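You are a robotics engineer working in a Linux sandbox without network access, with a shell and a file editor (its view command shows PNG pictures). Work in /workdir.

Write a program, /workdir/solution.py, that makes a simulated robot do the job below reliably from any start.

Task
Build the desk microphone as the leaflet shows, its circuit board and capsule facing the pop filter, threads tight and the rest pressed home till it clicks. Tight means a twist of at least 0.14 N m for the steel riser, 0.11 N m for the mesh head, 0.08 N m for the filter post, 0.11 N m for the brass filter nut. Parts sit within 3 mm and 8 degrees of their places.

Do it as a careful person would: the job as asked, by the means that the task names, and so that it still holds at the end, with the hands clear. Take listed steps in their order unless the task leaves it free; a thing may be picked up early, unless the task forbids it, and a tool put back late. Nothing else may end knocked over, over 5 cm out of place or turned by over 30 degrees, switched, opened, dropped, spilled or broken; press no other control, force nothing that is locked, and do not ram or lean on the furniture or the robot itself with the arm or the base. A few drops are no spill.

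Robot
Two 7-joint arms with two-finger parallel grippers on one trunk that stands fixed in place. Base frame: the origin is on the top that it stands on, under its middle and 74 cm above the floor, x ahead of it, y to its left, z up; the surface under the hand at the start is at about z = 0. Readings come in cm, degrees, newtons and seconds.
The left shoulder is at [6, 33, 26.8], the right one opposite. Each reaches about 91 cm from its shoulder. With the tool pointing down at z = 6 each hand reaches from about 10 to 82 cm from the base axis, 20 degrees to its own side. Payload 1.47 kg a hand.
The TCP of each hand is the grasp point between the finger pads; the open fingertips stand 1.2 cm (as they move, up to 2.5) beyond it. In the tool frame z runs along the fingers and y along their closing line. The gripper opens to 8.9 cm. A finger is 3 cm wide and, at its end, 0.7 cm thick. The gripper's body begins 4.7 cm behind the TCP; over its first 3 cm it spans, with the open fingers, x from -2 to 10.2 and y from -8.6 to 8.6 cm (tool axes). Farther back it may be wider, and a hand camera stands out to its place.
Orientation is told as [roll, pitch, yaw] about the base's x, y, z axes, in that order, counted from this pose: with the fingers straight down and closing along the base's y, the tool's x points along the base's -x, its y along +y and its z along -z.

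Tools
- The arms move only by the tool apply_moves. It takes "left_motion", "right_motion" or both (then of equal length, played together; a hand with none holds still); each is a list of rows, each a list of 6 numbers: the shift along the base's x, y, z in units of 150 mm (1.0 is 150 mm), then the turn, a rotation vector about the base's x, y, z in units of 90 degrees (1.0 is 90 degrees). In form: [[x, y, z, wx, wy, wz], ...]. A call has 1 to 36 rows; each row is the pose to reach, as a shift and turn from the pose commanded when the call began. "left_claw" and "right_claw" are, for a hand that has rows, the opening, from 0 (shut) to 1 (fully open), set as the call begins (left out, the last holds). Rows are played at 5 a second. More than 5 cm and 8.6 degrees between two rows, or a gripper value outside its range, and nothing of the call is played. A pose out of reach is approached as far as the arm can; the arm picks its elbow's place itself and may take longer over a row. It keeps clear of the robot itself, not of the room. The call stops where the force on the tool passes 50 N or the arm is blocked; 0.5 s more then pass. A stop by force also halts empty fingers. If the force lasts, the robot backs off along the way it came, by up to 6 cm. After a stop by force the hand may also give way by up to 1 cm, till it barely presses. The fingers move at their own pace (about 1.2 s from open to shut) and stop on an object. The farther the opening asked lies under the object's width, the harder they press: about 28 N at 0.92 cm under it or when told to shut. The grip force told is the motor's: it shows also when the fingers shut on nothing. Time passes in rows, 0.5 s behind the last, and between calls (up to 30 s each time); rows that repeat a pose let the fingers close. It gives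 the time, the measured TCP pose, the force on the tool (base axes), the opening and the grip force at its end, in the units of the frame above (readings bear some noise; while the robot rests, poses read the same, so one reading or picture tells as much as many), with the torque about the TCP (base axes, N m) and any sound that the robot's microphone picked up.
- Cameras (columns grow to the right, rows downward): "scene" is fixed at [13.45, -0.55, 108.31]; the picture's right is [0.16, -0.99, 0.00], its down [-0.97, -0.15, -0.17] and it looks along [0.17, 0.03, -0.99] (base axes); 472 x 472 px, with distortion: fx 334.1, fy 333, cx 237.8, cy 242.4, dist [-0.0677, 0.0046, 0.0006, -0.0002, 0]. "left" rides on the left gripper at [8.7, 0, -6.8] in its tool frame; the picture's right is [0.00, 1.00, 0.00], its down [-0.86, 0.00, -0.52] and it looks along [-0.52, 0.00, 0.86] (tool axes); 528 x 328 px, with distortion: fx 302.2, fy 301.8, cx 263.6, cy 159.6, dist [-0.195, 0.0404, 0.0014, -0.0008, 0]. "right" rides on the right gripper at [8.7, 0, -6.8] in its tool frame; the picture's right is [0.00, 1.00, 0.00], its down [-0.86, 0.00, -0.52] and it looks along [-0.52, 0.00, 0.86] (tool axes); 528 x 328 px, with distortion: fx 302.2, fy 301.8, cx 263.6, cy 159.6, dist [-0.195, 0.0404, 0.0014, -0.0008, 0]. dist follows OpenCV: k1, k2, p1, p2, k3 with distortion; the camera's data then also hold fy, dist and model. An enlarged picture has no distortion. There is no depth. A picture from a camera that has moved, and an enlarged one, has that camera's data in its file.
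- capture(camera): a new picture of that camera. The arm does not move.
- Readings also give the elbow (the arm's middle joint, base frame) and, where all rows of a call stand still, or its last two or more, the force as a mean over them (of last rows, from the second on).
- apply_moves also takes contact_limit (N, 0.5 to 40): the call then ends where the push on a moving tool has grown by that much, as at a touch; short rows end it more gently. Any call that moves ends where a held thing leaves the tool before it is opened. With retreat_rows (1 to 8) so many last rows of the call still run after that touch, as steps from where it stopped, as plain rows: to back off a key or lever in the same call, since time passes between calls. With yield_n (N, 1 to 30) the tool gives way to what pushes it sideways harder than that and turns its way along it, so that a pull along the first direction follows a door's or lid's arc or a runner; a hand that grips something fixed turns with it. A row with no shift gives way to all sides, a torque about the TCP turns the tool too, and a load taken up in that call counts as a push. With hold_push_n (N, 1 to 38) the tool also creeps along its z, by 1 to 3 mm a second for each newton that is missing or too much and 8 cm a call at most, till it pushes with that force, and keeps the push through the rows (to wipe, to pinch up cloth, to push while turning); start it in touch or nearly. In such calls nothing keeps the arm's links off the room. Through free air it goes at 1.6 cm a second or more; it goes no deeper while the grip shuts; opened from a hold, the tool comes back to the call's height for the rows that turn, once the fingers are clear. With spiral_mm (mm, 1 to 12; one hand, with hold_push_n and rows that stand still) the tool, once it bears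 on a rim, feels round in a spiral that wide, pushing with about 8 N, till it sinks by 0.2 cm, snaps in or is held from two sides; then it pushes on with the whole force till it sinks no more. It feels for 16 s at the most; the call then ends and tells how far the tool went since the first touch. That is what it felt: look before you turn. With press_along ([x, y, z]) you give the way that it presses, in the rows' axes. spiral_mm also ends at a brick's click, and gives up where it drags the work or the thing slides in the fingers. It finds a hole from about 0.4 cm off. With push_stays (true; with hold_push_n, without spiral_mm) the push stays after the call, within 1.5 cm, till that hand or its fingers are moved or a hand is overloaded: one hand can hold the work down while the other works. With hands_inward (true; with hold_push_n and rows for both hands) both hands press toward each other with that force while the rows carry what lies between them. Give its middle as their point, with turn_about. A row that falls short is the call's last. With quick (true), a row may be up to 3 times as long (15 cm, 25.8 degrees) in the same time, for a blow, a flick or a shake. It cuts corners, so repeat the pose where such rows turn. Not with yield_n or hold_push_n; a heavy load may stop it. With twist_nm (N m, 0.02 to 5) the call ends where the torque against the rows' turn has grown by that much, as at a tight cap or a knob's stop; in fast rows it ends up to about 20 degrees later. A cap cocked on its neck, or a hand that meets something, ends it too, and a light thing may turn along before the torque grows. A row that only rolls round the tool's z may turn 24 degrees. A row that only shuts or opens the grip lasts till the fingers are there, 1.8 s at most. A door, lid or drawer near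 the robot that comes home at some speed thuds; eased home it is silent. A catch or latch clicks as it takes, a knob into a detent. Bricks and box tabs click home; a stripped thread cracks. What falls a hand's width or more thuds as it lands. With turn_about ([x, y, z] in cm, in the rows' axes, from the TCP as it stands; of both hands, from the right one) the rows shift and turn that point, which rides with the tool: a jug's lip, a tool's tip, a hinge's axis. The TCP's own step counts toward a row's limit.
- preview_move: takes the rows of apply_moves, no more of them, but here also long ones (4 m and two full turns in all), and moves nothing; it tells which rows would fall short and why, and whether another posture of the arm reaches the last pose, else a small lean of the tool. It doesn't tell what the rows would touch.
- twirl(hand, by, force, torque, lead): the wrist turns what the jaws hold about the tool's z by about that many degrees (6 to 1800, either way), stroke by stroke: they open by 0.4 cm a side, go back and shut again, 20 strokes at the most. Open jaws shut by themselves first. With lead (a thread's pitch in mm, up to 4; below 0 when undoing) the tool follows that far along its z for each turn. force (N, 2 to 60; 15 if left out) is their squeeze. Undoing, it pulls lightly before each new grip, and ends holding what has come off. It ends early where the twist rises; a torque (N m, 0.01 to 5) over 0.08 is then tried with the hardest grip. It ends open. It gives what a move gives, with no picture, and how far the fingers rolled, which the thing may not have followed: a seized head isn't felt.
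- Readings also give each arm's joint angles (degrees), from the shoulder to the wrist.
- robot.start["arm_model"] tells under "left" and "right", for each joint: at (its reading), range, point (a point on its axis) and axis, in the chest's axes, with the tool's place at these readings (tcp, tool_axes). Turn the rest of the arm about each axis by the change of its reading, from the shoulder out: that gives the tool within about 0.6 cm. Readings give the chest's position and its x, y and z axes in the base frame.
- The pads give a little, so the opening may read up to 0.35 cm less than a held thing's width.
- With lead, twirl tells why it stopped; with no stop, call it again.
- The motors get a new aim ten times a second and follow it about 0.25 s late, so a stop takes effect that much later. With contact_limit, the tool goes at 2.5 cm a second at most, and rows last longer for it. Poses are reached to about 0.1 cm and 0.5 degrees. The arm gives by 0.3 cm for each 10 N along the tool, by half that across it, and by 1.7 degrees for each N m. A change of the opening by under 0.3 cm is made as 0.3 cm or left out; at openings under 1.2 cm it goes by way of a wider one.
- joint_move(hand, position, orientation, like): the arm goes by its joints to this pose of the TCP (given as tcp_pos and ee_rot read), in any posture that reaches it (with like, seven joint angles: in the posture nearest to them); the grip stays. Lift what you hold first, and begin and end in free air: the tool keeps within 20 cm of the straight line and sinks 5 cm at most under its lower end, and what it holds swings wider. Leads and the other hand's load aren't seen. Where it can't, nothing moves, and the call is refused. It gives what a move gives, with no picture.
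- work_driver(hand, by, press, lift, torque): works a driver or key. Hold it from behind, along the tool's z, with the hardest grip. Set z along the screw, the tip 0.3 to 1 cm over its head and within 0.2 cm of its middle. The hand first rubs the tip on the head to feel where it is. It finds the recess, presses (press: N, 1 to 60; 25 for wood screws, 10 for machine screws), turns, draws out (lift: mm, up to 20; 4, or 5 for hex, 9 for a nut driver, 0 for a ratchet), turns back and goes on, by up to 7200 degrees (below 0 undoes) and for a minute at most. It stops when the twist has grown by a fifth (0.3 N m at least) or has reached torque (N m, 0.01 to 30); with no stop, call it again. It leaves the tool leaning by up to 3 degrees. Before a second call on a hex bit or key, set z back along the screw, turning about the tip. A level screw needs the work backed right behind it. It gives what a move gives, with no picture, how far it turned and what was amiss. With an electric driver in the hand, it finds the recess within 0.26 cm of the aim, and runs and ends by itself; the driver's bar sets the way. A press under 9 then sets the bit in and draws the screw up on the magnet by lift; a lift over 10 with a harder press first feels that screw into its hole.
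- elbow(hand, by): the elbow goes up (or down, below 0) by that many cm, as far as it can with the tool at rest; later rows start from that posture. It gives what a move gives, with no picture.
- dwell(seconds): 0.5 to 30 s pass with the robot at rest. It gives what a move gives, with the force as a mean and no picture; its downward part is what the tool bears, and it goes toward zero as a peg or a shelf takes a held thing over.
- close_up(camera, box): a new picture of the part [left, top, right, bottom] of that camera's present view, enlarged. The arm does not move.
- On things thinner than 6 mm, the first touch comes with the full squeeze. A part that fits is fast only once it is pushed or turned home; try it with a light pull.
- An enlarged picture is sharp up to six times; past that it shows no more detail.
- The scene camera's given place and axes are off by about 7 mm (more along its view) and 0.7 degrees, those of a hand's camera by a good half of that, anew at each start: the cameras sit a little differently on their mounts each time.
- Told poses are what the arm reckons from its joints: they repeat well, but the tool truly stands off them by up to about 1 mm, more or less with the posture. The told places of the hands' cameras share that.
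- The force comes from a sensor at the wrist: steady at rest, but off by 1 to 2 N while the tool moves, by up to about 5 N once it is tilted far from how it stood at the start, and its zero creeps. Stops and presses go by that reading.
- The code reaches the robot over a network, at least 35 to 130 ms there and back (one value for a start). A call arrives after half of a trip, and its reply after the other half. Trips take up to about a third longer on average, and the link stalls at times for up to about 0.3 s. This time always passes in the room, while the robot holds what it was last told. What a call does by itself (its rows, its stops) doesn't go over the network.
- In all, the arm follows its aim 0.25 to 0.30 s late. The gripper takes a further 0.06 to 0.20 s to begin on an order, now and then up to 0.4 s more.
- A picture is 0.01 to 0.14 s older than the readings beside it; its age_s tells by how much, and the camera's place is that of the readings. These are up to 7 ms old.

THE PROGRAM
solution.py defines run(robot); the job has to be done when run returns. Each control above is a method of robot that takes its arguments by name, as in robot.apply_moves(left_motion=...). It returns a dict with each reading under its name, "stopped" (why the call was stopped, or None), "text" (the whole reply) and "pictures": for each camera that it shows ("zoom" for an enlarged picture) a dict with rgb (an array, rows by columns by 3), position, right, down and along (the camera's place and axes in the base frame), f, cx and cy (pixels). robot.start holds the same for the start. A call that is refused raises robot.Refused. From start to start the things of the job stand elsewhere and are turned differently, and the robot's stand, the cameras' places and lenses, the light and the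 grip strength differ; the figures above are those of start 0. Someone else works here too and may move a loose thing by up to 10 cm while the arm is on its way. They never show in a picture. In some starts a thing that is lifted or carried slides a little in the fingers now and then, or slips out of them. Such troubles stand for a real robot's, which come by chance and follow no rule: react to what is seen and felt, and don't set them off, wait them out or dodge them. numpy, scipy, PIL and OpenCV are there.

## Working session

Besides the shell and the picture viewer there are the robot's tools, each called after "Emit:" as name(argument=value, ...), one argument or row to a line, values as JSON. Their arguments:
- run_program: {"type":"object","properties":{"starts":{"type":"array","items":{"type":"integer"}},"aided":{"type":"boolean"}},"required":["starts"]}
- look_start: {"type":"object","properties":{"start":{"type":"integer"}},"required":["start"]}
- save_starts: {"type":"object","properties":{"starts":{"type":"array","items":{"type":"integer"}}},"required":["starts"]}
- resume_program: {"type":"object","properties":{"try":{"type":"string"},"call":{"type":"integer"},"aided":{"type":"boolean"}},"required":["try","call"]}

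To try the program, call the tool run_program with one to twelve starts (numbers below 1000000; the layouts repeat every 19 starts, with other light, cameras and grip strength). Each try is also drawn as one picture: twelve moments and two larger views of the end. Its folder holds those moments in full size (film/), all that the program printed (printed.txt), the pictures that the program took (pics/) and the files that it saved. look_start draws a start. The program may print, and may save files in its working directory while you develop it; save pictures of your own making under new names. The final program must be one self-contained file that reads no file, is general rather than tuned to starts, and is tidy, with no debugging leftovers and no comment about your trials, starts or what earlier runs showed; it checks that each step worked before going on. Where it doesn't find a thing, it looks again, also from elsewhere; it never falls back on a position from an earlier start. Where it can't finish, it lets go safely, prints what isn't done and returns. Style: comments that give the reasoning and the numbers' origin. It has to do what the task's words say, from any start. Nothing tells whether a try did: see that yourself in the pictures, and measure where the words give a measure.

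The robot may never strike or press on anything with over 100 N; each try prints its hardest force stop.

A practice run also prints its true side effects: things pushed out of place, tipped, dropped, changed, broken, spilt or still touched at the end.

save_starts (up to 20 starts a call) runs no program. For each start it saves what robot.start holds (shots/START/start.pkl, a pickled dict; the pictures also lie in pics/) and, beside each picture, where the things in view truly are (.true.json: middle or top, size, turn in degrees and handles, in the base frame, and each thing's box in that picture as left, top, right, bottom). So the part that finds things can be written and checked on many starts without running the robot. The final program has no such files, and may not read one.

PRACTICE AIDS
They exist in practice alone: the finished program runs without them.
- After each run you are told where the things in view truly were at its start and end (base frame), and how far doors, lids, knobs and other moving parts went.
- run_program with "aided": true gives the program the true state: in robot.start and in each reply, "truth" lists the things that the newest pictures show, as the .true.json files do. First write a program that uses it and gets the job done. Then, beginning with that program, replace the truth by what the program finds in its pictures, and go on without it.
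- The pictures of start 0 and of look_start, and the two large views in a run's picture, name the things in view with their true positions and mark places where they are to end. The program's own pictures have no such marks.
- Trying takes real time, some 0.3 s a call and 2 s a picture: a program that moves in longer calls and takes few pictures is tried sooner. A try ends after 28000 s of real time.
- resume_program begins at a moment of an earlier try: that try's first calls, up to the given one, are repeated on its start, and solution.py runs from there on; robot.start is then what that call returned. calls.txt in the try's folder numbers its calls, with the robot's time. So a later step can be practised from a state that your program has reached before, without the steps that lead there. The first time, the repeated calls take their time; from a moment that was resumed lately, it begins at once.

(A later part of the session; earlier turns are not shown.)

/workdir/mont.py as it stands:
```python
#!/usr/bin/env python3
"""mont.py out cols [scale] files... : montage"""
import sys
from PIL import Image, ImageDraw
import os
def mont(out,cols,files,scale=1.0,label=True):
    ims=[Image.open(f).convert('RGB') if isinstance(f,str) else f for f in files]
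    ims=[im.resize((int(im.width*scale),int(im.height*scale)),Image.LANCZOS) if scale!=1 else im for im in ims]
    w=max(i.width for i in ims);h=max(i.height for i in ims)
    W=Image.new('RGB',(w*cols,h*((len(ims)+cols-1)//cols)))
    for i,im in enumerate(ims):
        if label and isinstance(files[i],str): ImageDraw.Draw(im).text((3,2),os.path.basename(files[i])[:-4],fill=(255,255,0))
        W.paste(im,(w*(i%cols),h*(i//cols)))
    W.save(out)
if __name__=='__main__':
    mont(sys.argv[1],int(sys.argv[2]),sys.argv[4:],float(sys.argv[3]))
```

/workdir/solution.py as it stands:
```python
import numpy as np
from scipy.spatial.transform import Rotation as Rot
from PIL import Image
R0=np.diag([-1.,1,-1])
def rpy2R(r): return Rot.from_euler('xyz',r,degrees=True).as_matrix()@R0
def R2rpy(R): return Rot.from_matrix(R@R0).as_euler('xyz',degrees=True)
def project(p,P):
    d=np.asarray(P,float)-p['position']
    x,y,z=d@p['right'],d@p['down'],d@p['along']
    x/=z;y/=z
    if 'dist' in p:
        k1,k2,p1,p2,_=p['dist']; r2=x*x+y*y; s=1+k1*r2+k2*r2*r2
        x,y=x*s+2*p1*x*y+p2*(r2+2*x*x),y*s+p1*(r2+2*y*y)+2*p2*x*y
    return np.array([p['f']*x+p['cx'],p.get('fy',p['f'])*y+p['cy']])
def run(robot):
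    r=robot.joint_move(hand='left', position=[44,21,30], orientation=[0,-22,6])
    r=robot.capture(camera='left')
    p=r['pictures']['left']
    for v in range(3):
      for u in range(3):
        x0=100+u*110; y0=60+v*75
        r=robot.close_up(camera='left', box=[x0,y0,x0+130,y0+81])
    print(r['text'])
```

View /workdir/pics/m.png

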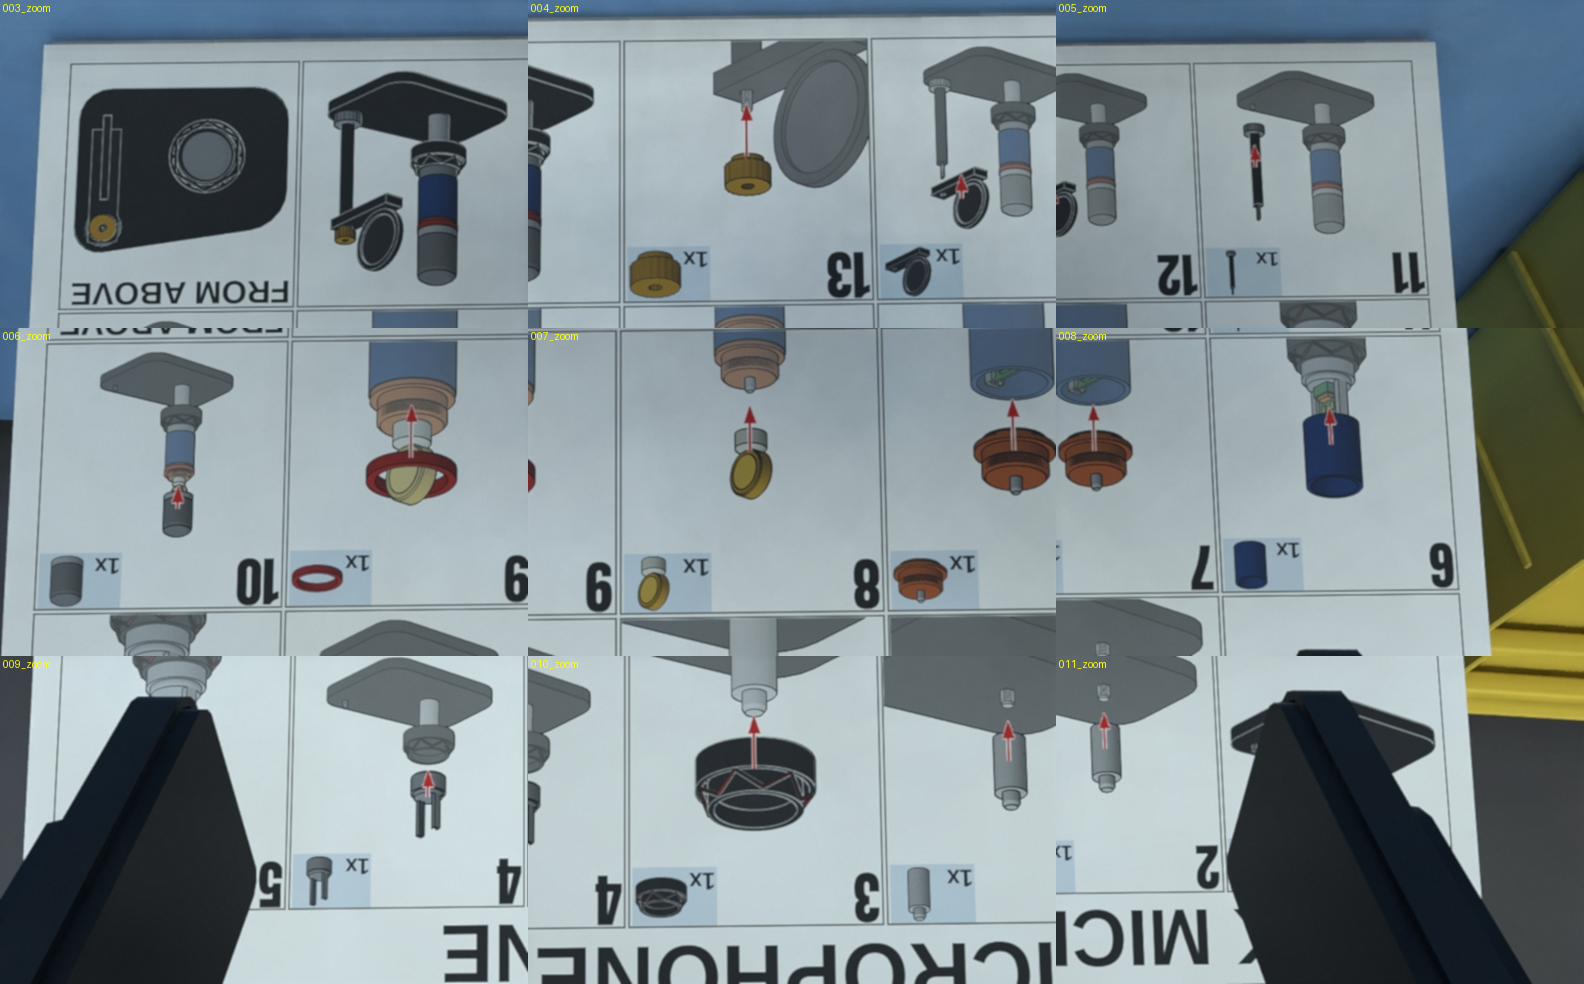

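View /workdir/runs/003_start0/film.png

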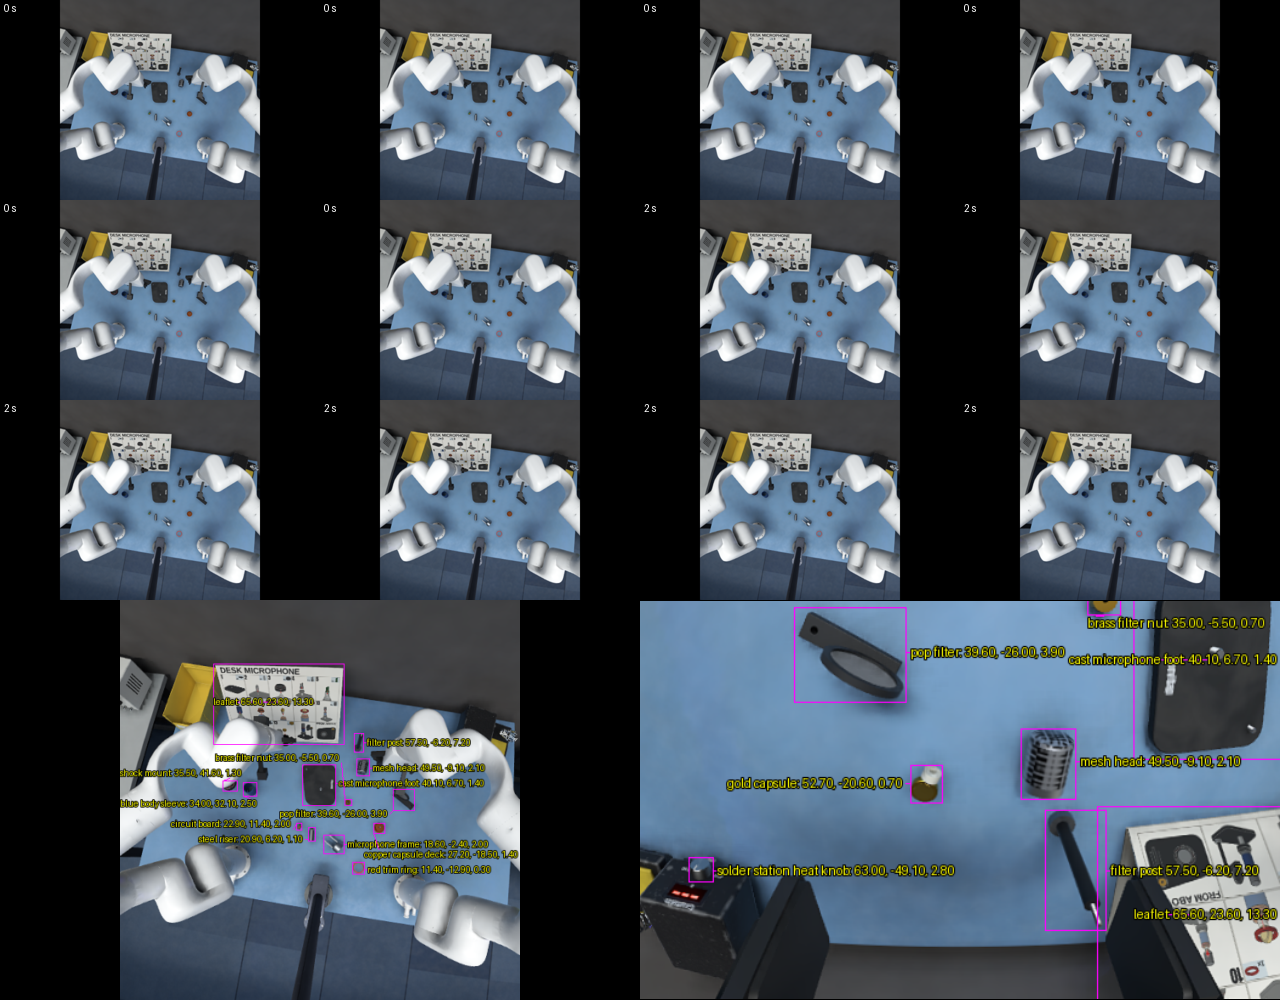

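```bash
cd /workdir; ls runs/003_start0/film; cat > lib0.py <<'EOF'
import numpy as np, json, pickle
from scipy.spatial.transform import Rotation as Rot
from PIL import Image
R0=np.diag([-1.,1,-1])
def rpy2R(r): return Rot.from_euler('xyz',r,degrees=True).as_matrix()@R0
def R2rpy(R): return Rot.from_matrix(R@R0).as_euler('xyz',degrees=True)
def Rz(a): return Rot.from_euler('z',a,degrees=True).as_matrix()
def Ry(a): return Rot.from_euler('y',a,degrees=True).as_matrix()
def Rx(a): return Rot.from_euler('x',a,degrees=True).as_matrix()
def project(p,P):
    d=np.asarray(P,float)-p['position']
    x,y,z=d@p['right'],d@p['down'],d@p['along']
    x=x/z;y=y/z
    if 'dist' in p:
        k1,k2,p1,p2,_=p['dist']; r2=x*x+y*y; s=1+k1*r2+k2*r2*r2
        x,y=x*s+2*p1*x*y+p2*(r2+2*x*x),y*s+p1*(r2+2*y*y)+2*p2*x*y
    return np.stack([p['f']*x+p['cx'],p.get('fy',p['f'])*y+p['cy']],-1)
CAMP=np.array([8.7,0,-6.8]); CAMA=np.array([-0.518,0,0.855])
def look_pose(target,dist,yaw,pitch):
    R=Rz(yaw)@Ry(pitch)@R0
    cam=np.asarray(target,float)-R@CAMA*dist
    return cam-R@CAMP,R
EOF
cat lib0.py > solution.py; cat >> solution.py <<'EOF'
def run(robot):
    T={t['name']:t for t in robot.start['truth']} if isinstance(robot.start['truth'],list) else {t['name']:t for t in robot.start['truth']['things']}
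    print(T.keys())
    robot.joint_move(hand='left', position=[25,45,30], orientation=[0,0,0])
    robot.joint_move(hand='right', position=[25,-45,30], orientation=[0,0,0])
    last=None
    for n,t in sorted(T.items(),key=lambda kv:kv[1]['centre'][1]):
        if 'leaf' in n or 'solder' in n: continue
        c=np.array(t['centre'])
        hand='left' if c[1]>0 else 'right'
        if last and last!=hand: robot.joint_move(hand=last, position=[25,-45,30], orientation=[0,0,0])
        last=hand
        s=max(t['size'])
        k=0
        for yaw,pitch in [(0,25),(-60,-10),(0,-10),(60,-10)]:
            if hand=='left': yaw=yaw-30
            else: yaw=yaw+30
            p,R=look_pose(c,26 if pitch<0 else 24,yaw,pitch)
            if p[2]<17: 
                p,R=look_pose(c,33,yaw,pitch)
            try:
                robot.joint_move(hand=hand,position=list(p),orientation=list(R2rpy(R)))
            except robot.Refused as e:
                print('refused',n,yaw,pitch,str(e)[:100]); continue
            pic=robot.capture(camera=hand)['pictures'][hand]
            u,v=project(pic,c); d=np.linalg.norm(c-pic['position'])
            h=max(s*0.62*pic['f']/d,27); w=h*528/328
            box=[max(0,u-w),max(0,v-h),min(528,u+w),min(328,v+h)]
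            z=robot.close_up(camera=hand,box=[int(b) for b in box])['pictures']['zoom']
            nm=f"p_{n.split()[-1]}_{k}"; k+=1
            Image.fromarray(z['rgb']).save(nm+'.png')
            pickle.dump((z,t),open(nm+'.pkl','wb'))
EOF
```

```text
00_0s.png
01_0s.png
02_0s.png
03_0s.png
04_0s.png
05_0s.png
06_2s.png
07_2s.png
08_2s.png
09_2s.png
10_2s.png
11_2s.png
```

Emit:
run_program(
  starts=[0],
  aided=true,
)

```text
start 0: the program ran to its end; ended at 197 s after 151 calls; force stops 0; side effects: none; picture: runs/004_start0/film.png
truly, at the start (base frame, cm): cast microphone foot middle [40.1, 6.7, 1.4], turned 8.0 degrees; circuit board middle [22.9, 11.4, 2.0], turned -117.0 degrees; blue body sleeve middle [34.0, 32.1, 2.5], turned -63.0 degrees; red trim ring middle [11.4, -12.9, 0.3], turned 95.0 degrees; pop filter middle [39.6, -26.0, 3.9], turned 148.0 degrees; steel riser middle [20.9, 6.2, 1.1], turned 6.0 degrees; shock mount middle [35.5, 41.6, 1.3], turned 99.0 degrees; microphone frame middle [18.6, -2.4, 2.0], turned 58.0 degrees; copper capsule deck middle [27.2, -18.5, 1.4], turned -92.0 degrees; gold capsule middle [52.7, -20.6, 0.7], turned -24.0 degrees; mesh head middle [49.5, -9.1, 2.1], turned 176.0 degrees; filter post middle [57.5, -6.2, 7.2], turned -81.0 degrees; brass filter nut middle [35.0, -5.5, 0.7], turned -67.0 degrees; leaflet middle [65.6, 23.6, 13.3], turned -84.0 degrees; solder station heat knob middle [63.0, -49.1, 2.8], turned to 0.0 degrees (shut 0.0, open 270.0)
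truly, at the end (base frame, cm): cast microphone foot middle [40.1, 6.7, 1.4], turned 8.0 degrees; circuit board middle [22.9, 11.4, 2.0], turned -117.0 degrees; blue body sleeve middle [34.0, 32.1, 2.5], turned -63.0 degrees; red trim ring middle [11.4, -12.9, 0.3], turned 95.0 degrees; pop filter middle [39.6, -26.0, 3.9], turned 148.0 degrees; steel riser middle [20.9, 6.2, 1.1], turned 6.0 degrees; shock mount middle [35.5, 41.6, 1.3], turned 99.0 degrees; microphone frame middle [18.6, -2.4, 2.0], turned 58.0 degrees; copper capsule deck middle [27.2, -18.5, 1.4], turned -92.0 degrees; gold capsule middle [52.7, -20.6, 0.7], turned -24.0 degrees; mesh head middle [49.5, -9.1, 2.1], turned 176.0 degrees; filter post middle [57.5, -6.2, 7.2], turned -81.0 degrees; brass filter nut middle [35.0, -5.5, 0.7], turned -67.0 degrees; leaflet middle [65.6, 23.6, 13.3], turned -84.0 degrees
truly, parts that move: solder station heat knob turns from 0 (shut) to 270 (open) degrees: 0 at the start, 0 to 0 on the way, 0 at the end
dict_keys(['cast microphone foot', 'circuit board', 'blue body sleeve', 'red trim ring', 'pop filter', 'steel riser', 'shock mount', 'microphone frame', 'copper capsule deck', 'gold capsule', 'mesh head', 'filter post', 'brass filter nut', 'leaflet', 'solder station heat knob'])
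refused copper capsule deck 30 -10 it found no way there; nothing moved
refused red trim ring 30 -10 it found no way there; nothing moved
refused red trim ring 90 -10 it found no way there; nothing moved
refused filter post 30 25 it found no way there; nothing moved
```

```bash
cd /workdir; ls runs/004_start0 | head -120 | tr '\n' ' '; D=runs/004_start0; python3 mont.py pics/m.png 4 0.9 $D/p_foot*.png $D/p_riser*.png $D/p_mount*.png $D/p_frame*.png;  python3 mont.py pics/m2.png 4 0.9 $D/p_board*.png $D/p_sleeve*.png $D/p_capsule*.png $D/p_head*.png;  python3 mont.py pics/m3.png 4 0.9 $D/p_filter*.png $D/p_nut*.png $D/p_deck*.png $D/p_ring*.png $D/p_post*.png
```

```text
calls.txt film film.png p_board_0.pkl p_board_0.png p_board_1.pkl p_board_1.png p_board_2.pkl p_board_2.png p_board_3.pkl p_board_3.png p_capsule_0.pkl p_capsule_0.png p_capsule_1.pkl p_capsule_1.png p_capsule_2.pkl p_capsule_2.png p_capsule_3.pkl p_capsule_3.png p_deck_0.pkl p_deck_0.png p_deck_1.pkl p_deck_1.png p_deck_2.pkl p_deck_2.png p_filter_0.pkl p_filter_0.png p_filter_1.pkl p_filter_1.png p_filter_2.pkl p_filter_2.png p_filter_3.pkl p_filter_3.png p_foot_0.pkl p_foot_0.png p_foot_1.pkl p_foot_1.png p_foot_2.pkl p_foot_2.png p_foot_3.pkl p_foot_3.png p_frame_0.pkl p_frame_0.png p_frame_1.pkl p_frame_1.png p_frame_2.pkl p_frame_2.png p_frame_3.pkl p_frame_3.png p_head_0.pkl p_head_0.png p_head_1.pkl p_head_1.png p_head_2.pkl p_head_2.png p_head_3.pkl p_head_3.png p_mount_0.pkl p_mount_0.png p_mount_1.pkl p_mount_1.png p_mount_2.pkl p_mount_2.png p_mount_3.pkl p_mount_3.png p_nut_0.pkl p_nut_0.png p_nut_1.pkl p_nut_1.png p_nut_2.pkl p_nut_2.png p_nut_3.pkl p_nut_3.png p_post_0.pkl p_post_0.png p_post_1.pkl p_post_1.png p_post_2.pkl p_post_2.png p_ring_0.pkl p_ring_0.png p_ring_1.pkl p_ring_1.png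 p_riser_0.pkl p_riser_0.png p_riser_1.pkl p_riser_1.png p_riser_2.pkl p_riser_2.png p_riser_3.pkl p_riser_3.png p_sleeve_0.pkl p_sleeve_0.png p_sleeve_1.pkl p_sleeve_1.png p_sleeve_2.pkl p_sleeve_2.png p_sleeve_3.pkl p_sleeve_3.png pics printed.txt solution.py 
```

View /workdir/pics/m.png

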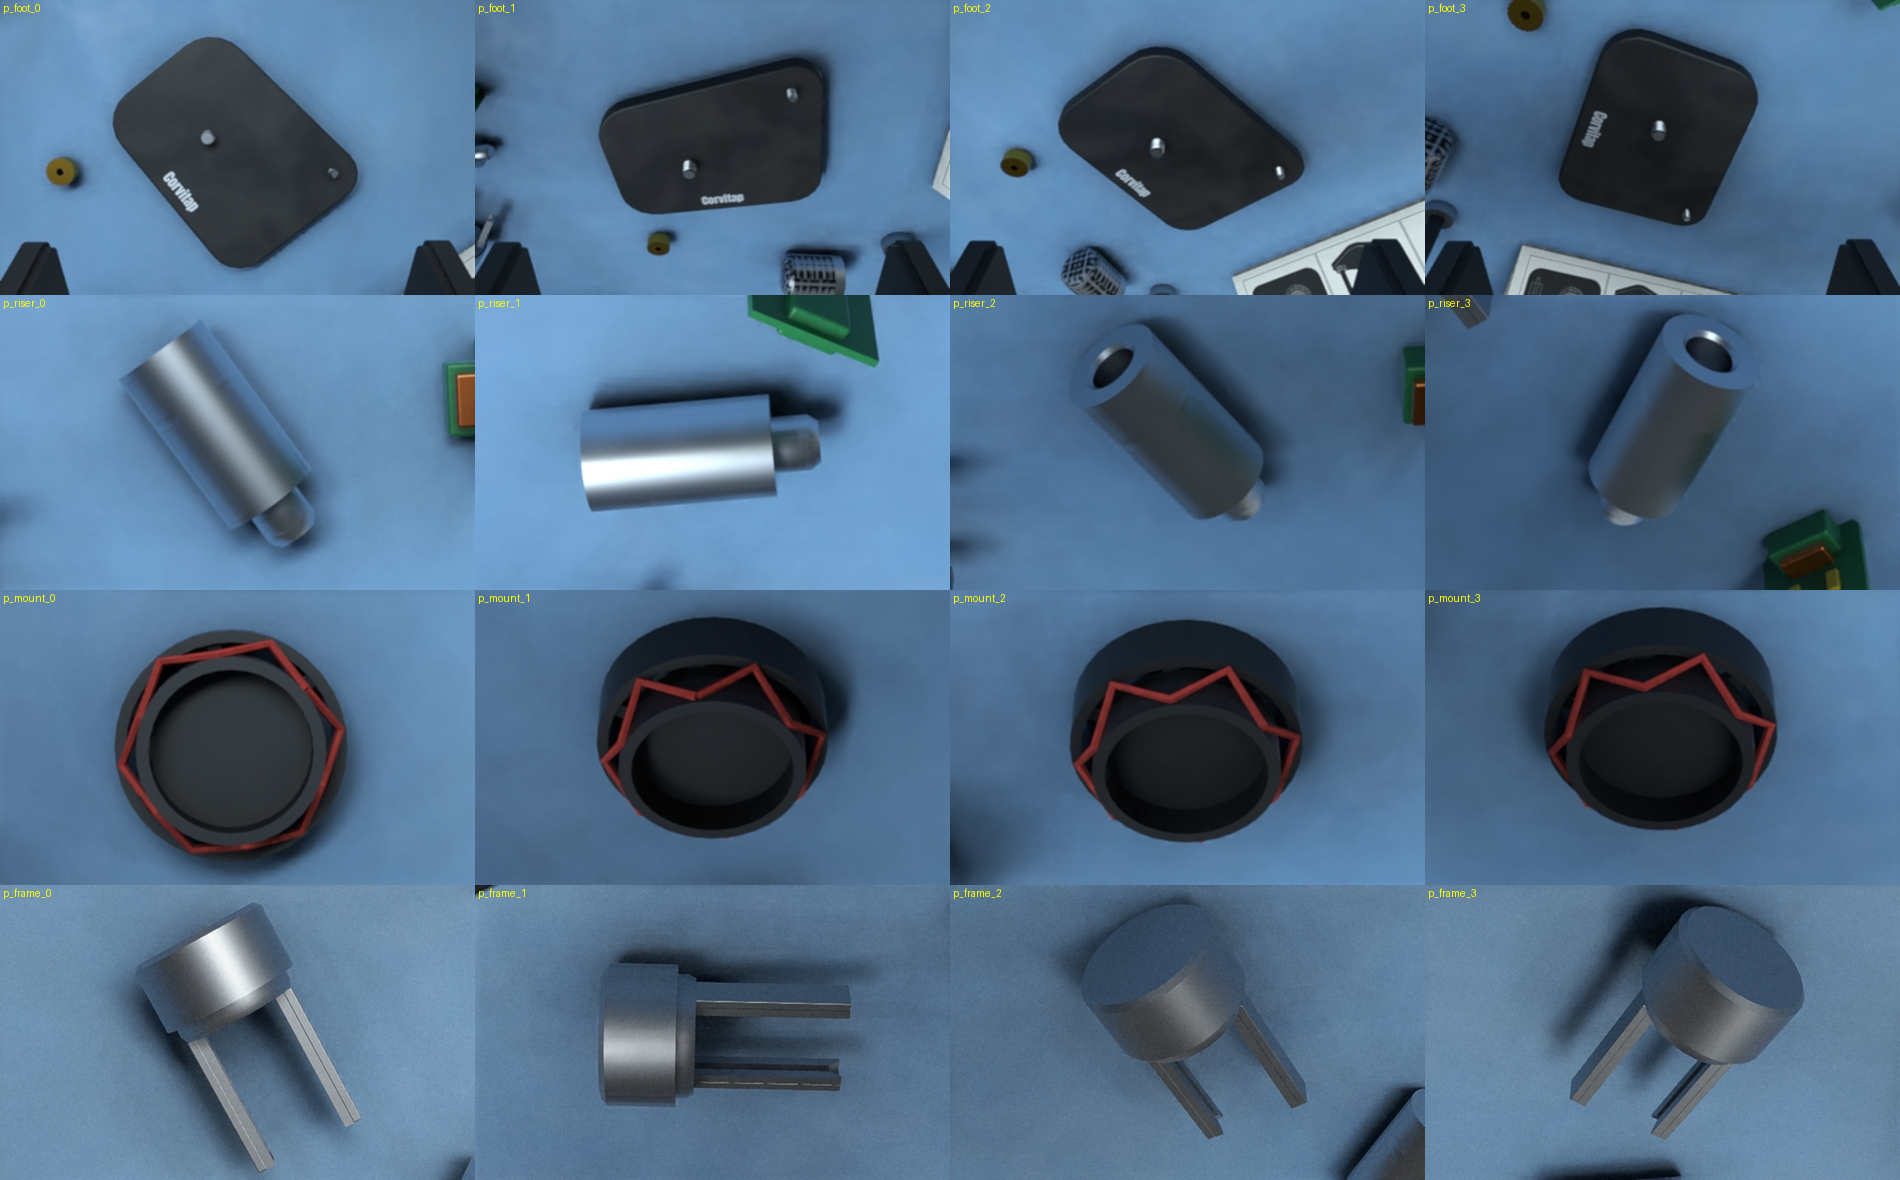

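View /workdir/pics/m2.png

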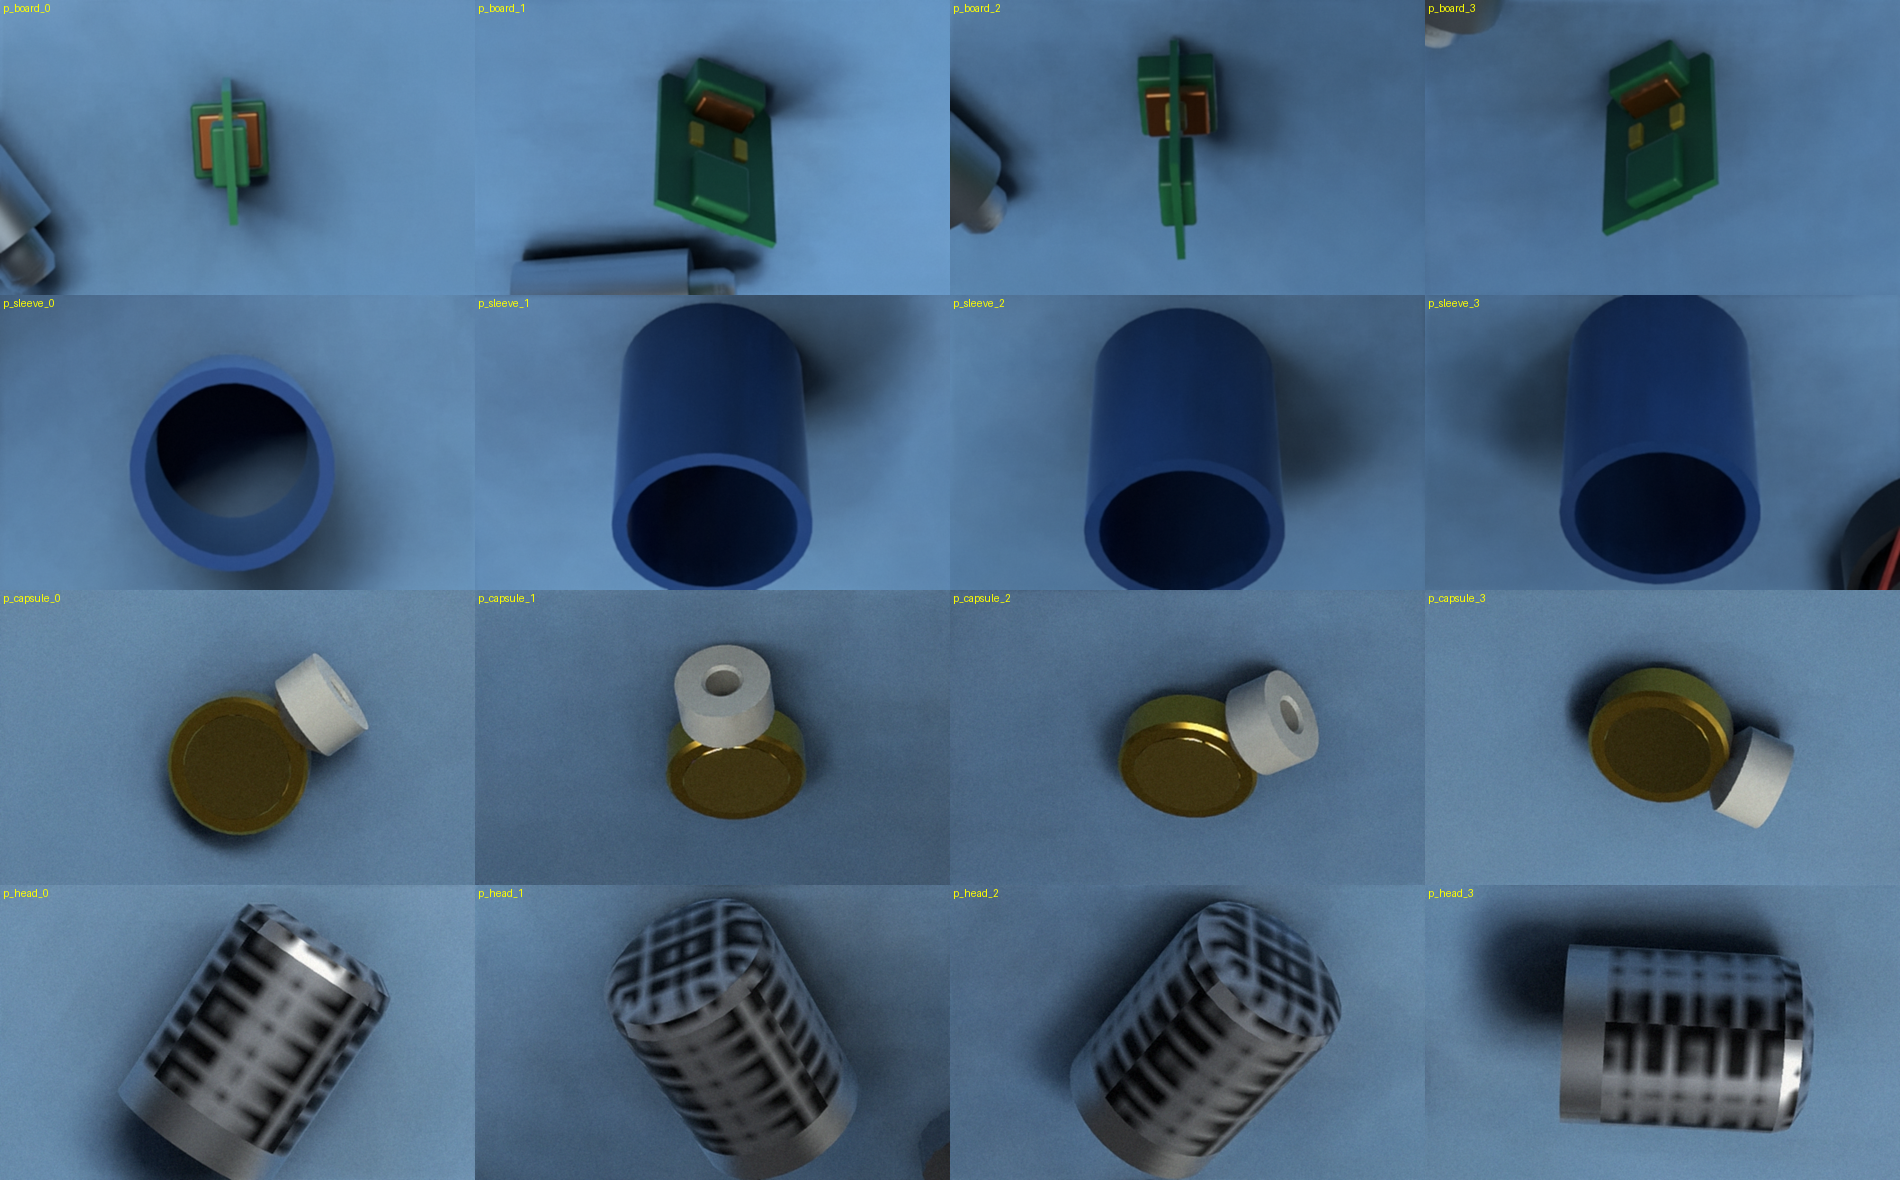

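View /workdir/pics/m3.png

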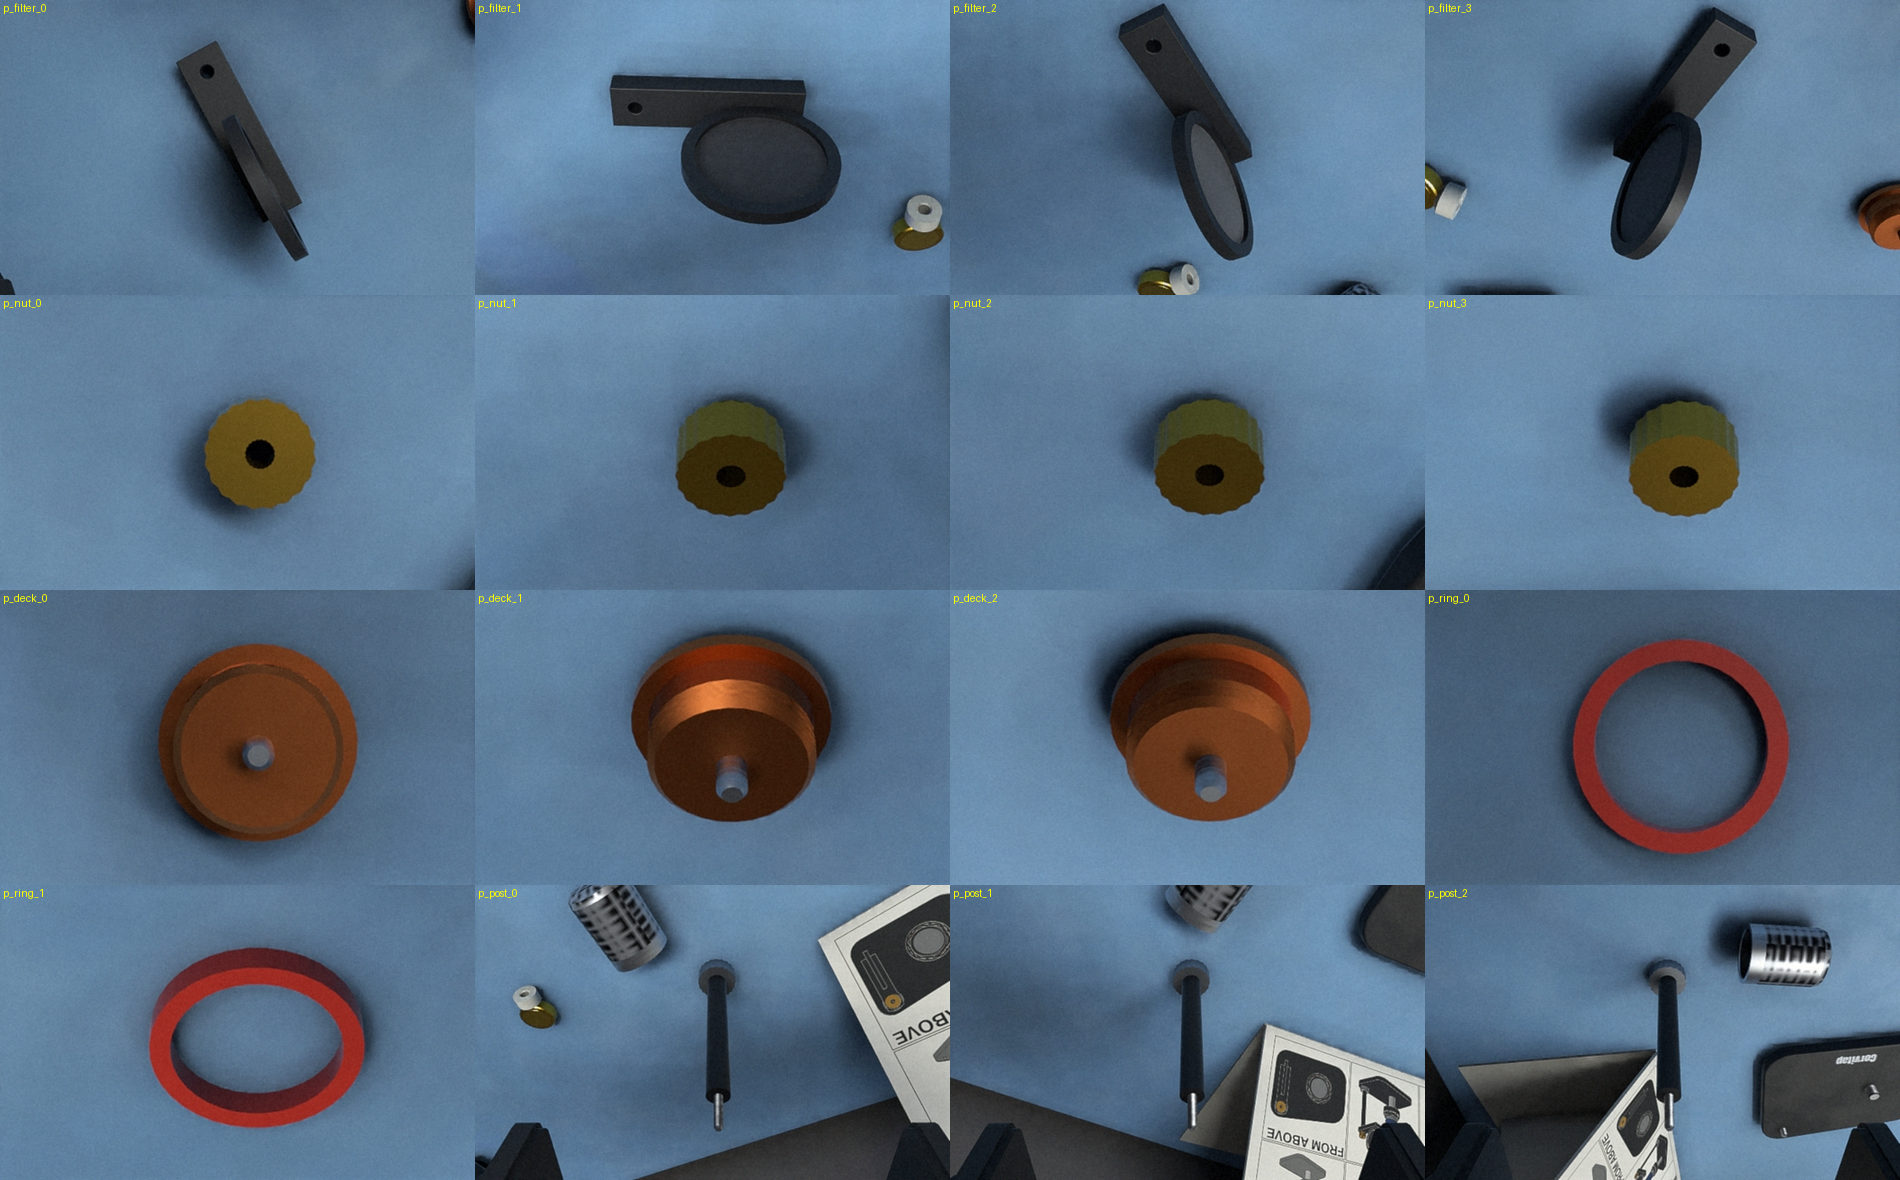

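```bash
cd /workdir
cat >> lib0.py <<'EOF'
class Arm:
    def __init__(s,robot,hand): s.robot=robot; s.hand=hand; s.r=robot.start
    def upd(s,r): s.r=r; return r
    @property
    def p(s): return np.array(s.r[s.hand+'_tcp_pos'])
    @property
    def R(s): return rpy2R(s.r[s.hand+'_ee_rot'])
    def show(s,tag=''):
        r=s.r;h=s.hand
        extra={k:v for k,v in r.items() if not(k.startswith(('left','right','chest')) or k in('text','truth','pictures','time_s','stopped','arm_model'))}
        print(f"{tag} t={r['time_s']} p={r[h+'_tcp_pos']} r={r[h+'_ee_rot']} F={r[h+'_contact_force']} T={r[h+'_torque']} w={r[h+'_width']} g={r[h+'_gripper_force']}",r['stopped'] or '',extra or '')
    def rows(s,p,R,step=4.0,ang=7.5):
        d=np.asarray(p,float)-s.p; w=Rot.from_matrix(R@s.R.T).as_rotvec(degrees=True)
        n=int(max(1,np.ceil(np.linalg.norm(d)/step),np.ceil(np.linalg.norm(w)/ang)))
        return [list(np.r_[d*k/n/15,w*k/n/90]) for k in range(1,n+1)]
    def call(s,rows,claw=None,**kw):
        a={s.hand+'_motion':[[float(x) for x in r] for r in rows]}
        if claw is not None: a[s.hand+'_claw']=float(claw)
        return s.upd(s.robot.apply_moves(**a,**kw))
    def go(s,p,R=None,claw=None,step=4.0,**kw):
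        if R is None: R=s.R
        rows=s.rows(p,R,step)
        return s.call(rows[:36],claw,**kw)
    def by(s,d,step=4.0,claw=None,**kw):
        d=np.asarray(d,float); n=int(max(1,np.ceil(np.linalg.norm(d)/step)))
        return s.call([list(np.r_[d*k/n/15,0,0,0]) for k in range(1,n+1)],claw,**kw)
    def grip(s,w,n=1): return s.call([[0]*6]*n,claw=w/8.9)
    def jm(s,p,R,**kw): return s.upd(s.robot.joint_move(hand=s.hand,position=[float(x) for x in p],orientation=[float(x) for x in R2rpy(R)],**kw))
    def pic(s): 
        r=s.robot.capture(camera=s.hand); return r['pictures'][s.hand]
def save(z,nm,extra=None):
    Image.fromarray(z['rgb']).save(nm+'.png'); pickle.dump((z,extra),open(nm+'.pkl','wb'))
EOF
cat lib0.py > solution.py; cat >> solution.py <<'EOF'
def run(robot):
    L=Arm(robot,'left'); A=Arm(robot,'right')
    # left gripper seen by right camera
    L.jm([35,12,30],R0); L.show()
    c=np.array([35,12,40.])
    p,R=look_pose(c,38,90,-58.8); print(p,R2rpy(R))
    try:
        A.jm(p,R); A.show()
    except robot.Refused as e: print(e)
    for yaw in (0,90):
        L.go([35,12,30],Rz(-yaw)@R0)
        for w in ((8.9,0) if yaw==0 else (8.9,5,2.5,0)):
            L.grip(w); L.show(f'w{w}')
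            z=robot.close_up(camera='right',box=[104,40,424,239])['pictures']['zoom'] if 0 else A.pic()
            save(z,f'g_{yaw}_{w}',dict(p=L.p,R=L.R,w=L.r['left_width']))
            if yaw==90: save(L.pic(),f'own_{w}',dict(p=L.p,R=L.R,w=L.r['left_width']))
    r=robot.capture(camera='left'); print(r.keys(), r['text'])
    L.go([25,24,20],R0)
    L.go([25,24,5],R0); L.show()
    for w in (8.9,7,5,4,3,2,1,0):
        L.grip(w); L.show(f'w{w}')
        L.by([0,0,-5],step=0.2,contact_limit=3); L.show('touch')
        if w==8.9: print(L.r['text'])
        L.by([0,0,0]); L.show('zero')
        L.by([0,0,2]); L.show('up2')
    r=robot.preview_move(left_motion=[[0,0,1,0,0,0],[0,-2,1,0,0,1],[0,-6,1,0,0,1],[-1,-1,1,0,0,0]]); print(r['text']); print({k:v for k,v in r.items() if k not in('text','truth')})
    print(L.r['truth'] if 'truth' in L.r else None)
EOF
```

```text
(no output)
```

Emit:
run_program(
  starts=[0],
  aided=true,
)

```text
start 0: the program ran to its end; ended at 75 s after 56 calls; force stops 0; side effects: none; picture: runs/005_start0/film.png
truly, at the start (base frame, cm): cast microphone foot middle [40.1, 6.7, 1.4], turned 8.0 degrees; circuit board middle [22.9, 11.4, 2.0], turned -117.0 degrees; blue body sleeve middle [34.0, 32.1, 2.5], turned -63.0 degrees; red trim ring middle [11.4, -12.9, 0.3], turned 95.0 degrees; pop filter middle [39.6, -26.0, 3.9], turned 148.0 degrees; steel riser middle [20.9, 6.2, 1.1], turned 6.0 degrees; shock mount middle [35.5, 41.6, 1.3], turned 99.0 degrees; microphone frame middle [18.6, -2.4, 2.0], turned 58.0 degrees; copper capsule deck middle [27.2, -18.5, 1.4], turned -92.0 degrees; gold capsule middle [52.7, -20.6, 0.7], turned -24.0 degrees; mesh head middle [49.5, -9.1, 2.1], turned 176.0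 degrees; filter post middle [57.5, -6.2, 7.2], turned -81.0 degrees; brass filter nut middle [35.0, -5.5, 0.7], turned -67.0 degrees; leaflet middle [65.6, 23.6, 13.3], turned -84.0 degrees; solder station heat knob middle [63.0, -49.1, 2.8], turned to 0.0 degrees (shut 0.0, open 270.0)
truly, at the end (base frame, cm): cast microphone foot middle [40.1, 6.7, 1.4], turned 8.0 degrees; circuit board middle [22.9, 11.4, 2.0], turned -117.0 degrees; blue body sleeve middle [34.0, 32.1, 2.5], turned -63.0 degrees; red trim ring middle [11.4, -12.9, 0.3], turned 95.0 degrees; pop filter middle [39.6, -26.0, 3.9], turned 148.0 degrees; steel riser middle [20.9, 6.2, 1.1], turned 6.0 degrees; shock mount middle [35.5, 41.6, 1.3], turned 99.0 degrees; microphone frame middle [18.6, -2.4, 2.0], turned 58.0 degrees; copper capsule deck middle [27.2, -18.5, 1.4], turned -92.0 degrees; gold capsule middle [52.7, -20.6, 0.7], turned -24.0 degrees; mesh head middle [49.5, -9.1, 2.1], turned 176.0 degrees; filter post middle [57.5, -6.2, 7.2], turned -81.0 degrees; brass filter nut middle [35.0, -5.5, 0.7], turned -67.0 degrees; leaflet middle [65.6, 23.6, 13.3], turned -84.0 degrees
truly, parts that move: solder station heat knob turns from 0 (shut) to 270 (open) degrees: 0 at the start, 0 to 0 on the way, 0 at the end
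w lies on the row's line, as far along as the tool got"}
zero t=74.1 p=[24.99, 24.01, 2.42] r=[-0.4, 0.4, 0.1] F=[-0.1, 0.1, 0.5] T=[0.0, -0.01, 0.0] w=0.0 g=22.3  
up2 t=74.9 p=[24.97, 23.98, 4.4] r=[0.0, 0.2, 0.0] F=[-0.2, -0.3, -0.4] T=[0.04, -0.02, 0.0] w=0.0 g=22.6  
left hand would fall short: row 3, 4 (row 3: the arm would meet the other arm; short by 49.5 cm and 0.0 degrees; another posture of the arm reaches the last pose)
{'stopped': None, 'left hand would fall short': 'row 3, 4 (row 3: the arm would meet the other arm; short by 49.5 cm and 0.0 degrees; another posture of the arm reaches the last pose)', 'pictures': {}}
[{'name': 'cast microphone foot', 'centre': [40.1, 6.7, 1.4], 'size': [16.2, 13.0, 2.7], 'yaw': 8.0, 'tilt': 0, 'foot_top_z': [0.0, 2.7]}, {'name': 'circuit board', 'centre': [22.9, 11.4, 2.0], 'size': [1.6, 2.6, 4.0], 'yaw': -117.0, 'tilt': 0, 'foot_top_z': [0.0, 4.0]}, {'name': 'blue body sleeve', 'centre': [34.0, 32.1, 2.5], 'size': [4.1, 4.1, 5.0], 'yaw': -63.0, 'tilt': 0, 'foot_top_z': [0.0, 5.0]}, {'name': 'red trim ring', 'centre': [11.4, -12.9, 0.3], 'size': [4.2, 4.2, 0.6], 'yaw': 95.0, 'tilt': 0, 'foot_top_z': [0.0, 0.6]}, {'name': 'pop filter', 'centre': [39.6, -26.0, 3.9], 'size': [2.2, 10.0, 7.8], 'yaw': 148.0, 'tilt': 0, 'foot_top_z': [0.0, 7.8]}, {'name': 'steel riser', 'centre': [20.9, 6.2, 1.1], 'size': [2.2, 2.2, 5.0], 'yaw': 6.0, 'tilt': 90, 'foot_top_z': [0.0, 2.2]}, {'name': 'shock mount', 'centre': [35.5, 41.6, 1.3], 'size': [5.8, 5.8, 2.5], 'yaw': 99.0, 'tilt': 0, 'foot_top_z': [0.0, 2.5]}, {'name': 'microphone frame', 'centre': [18.6, -2.4, 2.0], 'size': [3.9, 3.9, 6.6], 'yaw': 58.0, 'tilt': 90, 'foot_top_z': [0.0, 3.9]}, {'name': 'copper capsule deck', 'centre': [27.2, -18.5, 1.4], 'size': [4.0, 4.0, 2.8], 'yaw': -92.0,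 'tilt': 0, 'foot_top_z': [0.0, 2.8]}, {'name': 'gold capsule', 'centre': [52.7, -20.6, 0.7], 'size': [1.8, 2.8, 3.8], 'yaw': -24.0, 'tilt': 99, 'foot_top_z': [-0.5, 1.9]}, {'name': 'mesh head', 'centre': [49.5, -9.1, 2.1], 'size': [4.1, 4.1, 5.5], 'yaw': 176.0, 'tilt': 90, 'foot_top_z': [0.0, 4.1]}, {'name': 'filter post', 'centre': [57.5, -6.2, 7.2], 'size': [2.8, 2.7, 14.4], 'yaw': -81.0, 'tilt': 0, 'foot_top_z': [0.0, 14.4]}, {'name': 'brass filter nut', 'centre': [35.0, -5.5, 0.7], 'size': [2.1, 2.1, 1.4], 'yaw': -67.0, 'tilt': 0, 'foot_top_z': [0.0, 1.4]}, {'name': 'leaflet', 'centre': [65.6, 23.6, 13.3], 'size': [42.0, 19.3, 26.5], 'yaw': -84.0, 'tilt': 0, 'foot_top_z': [0.0, 26.5]}]
```

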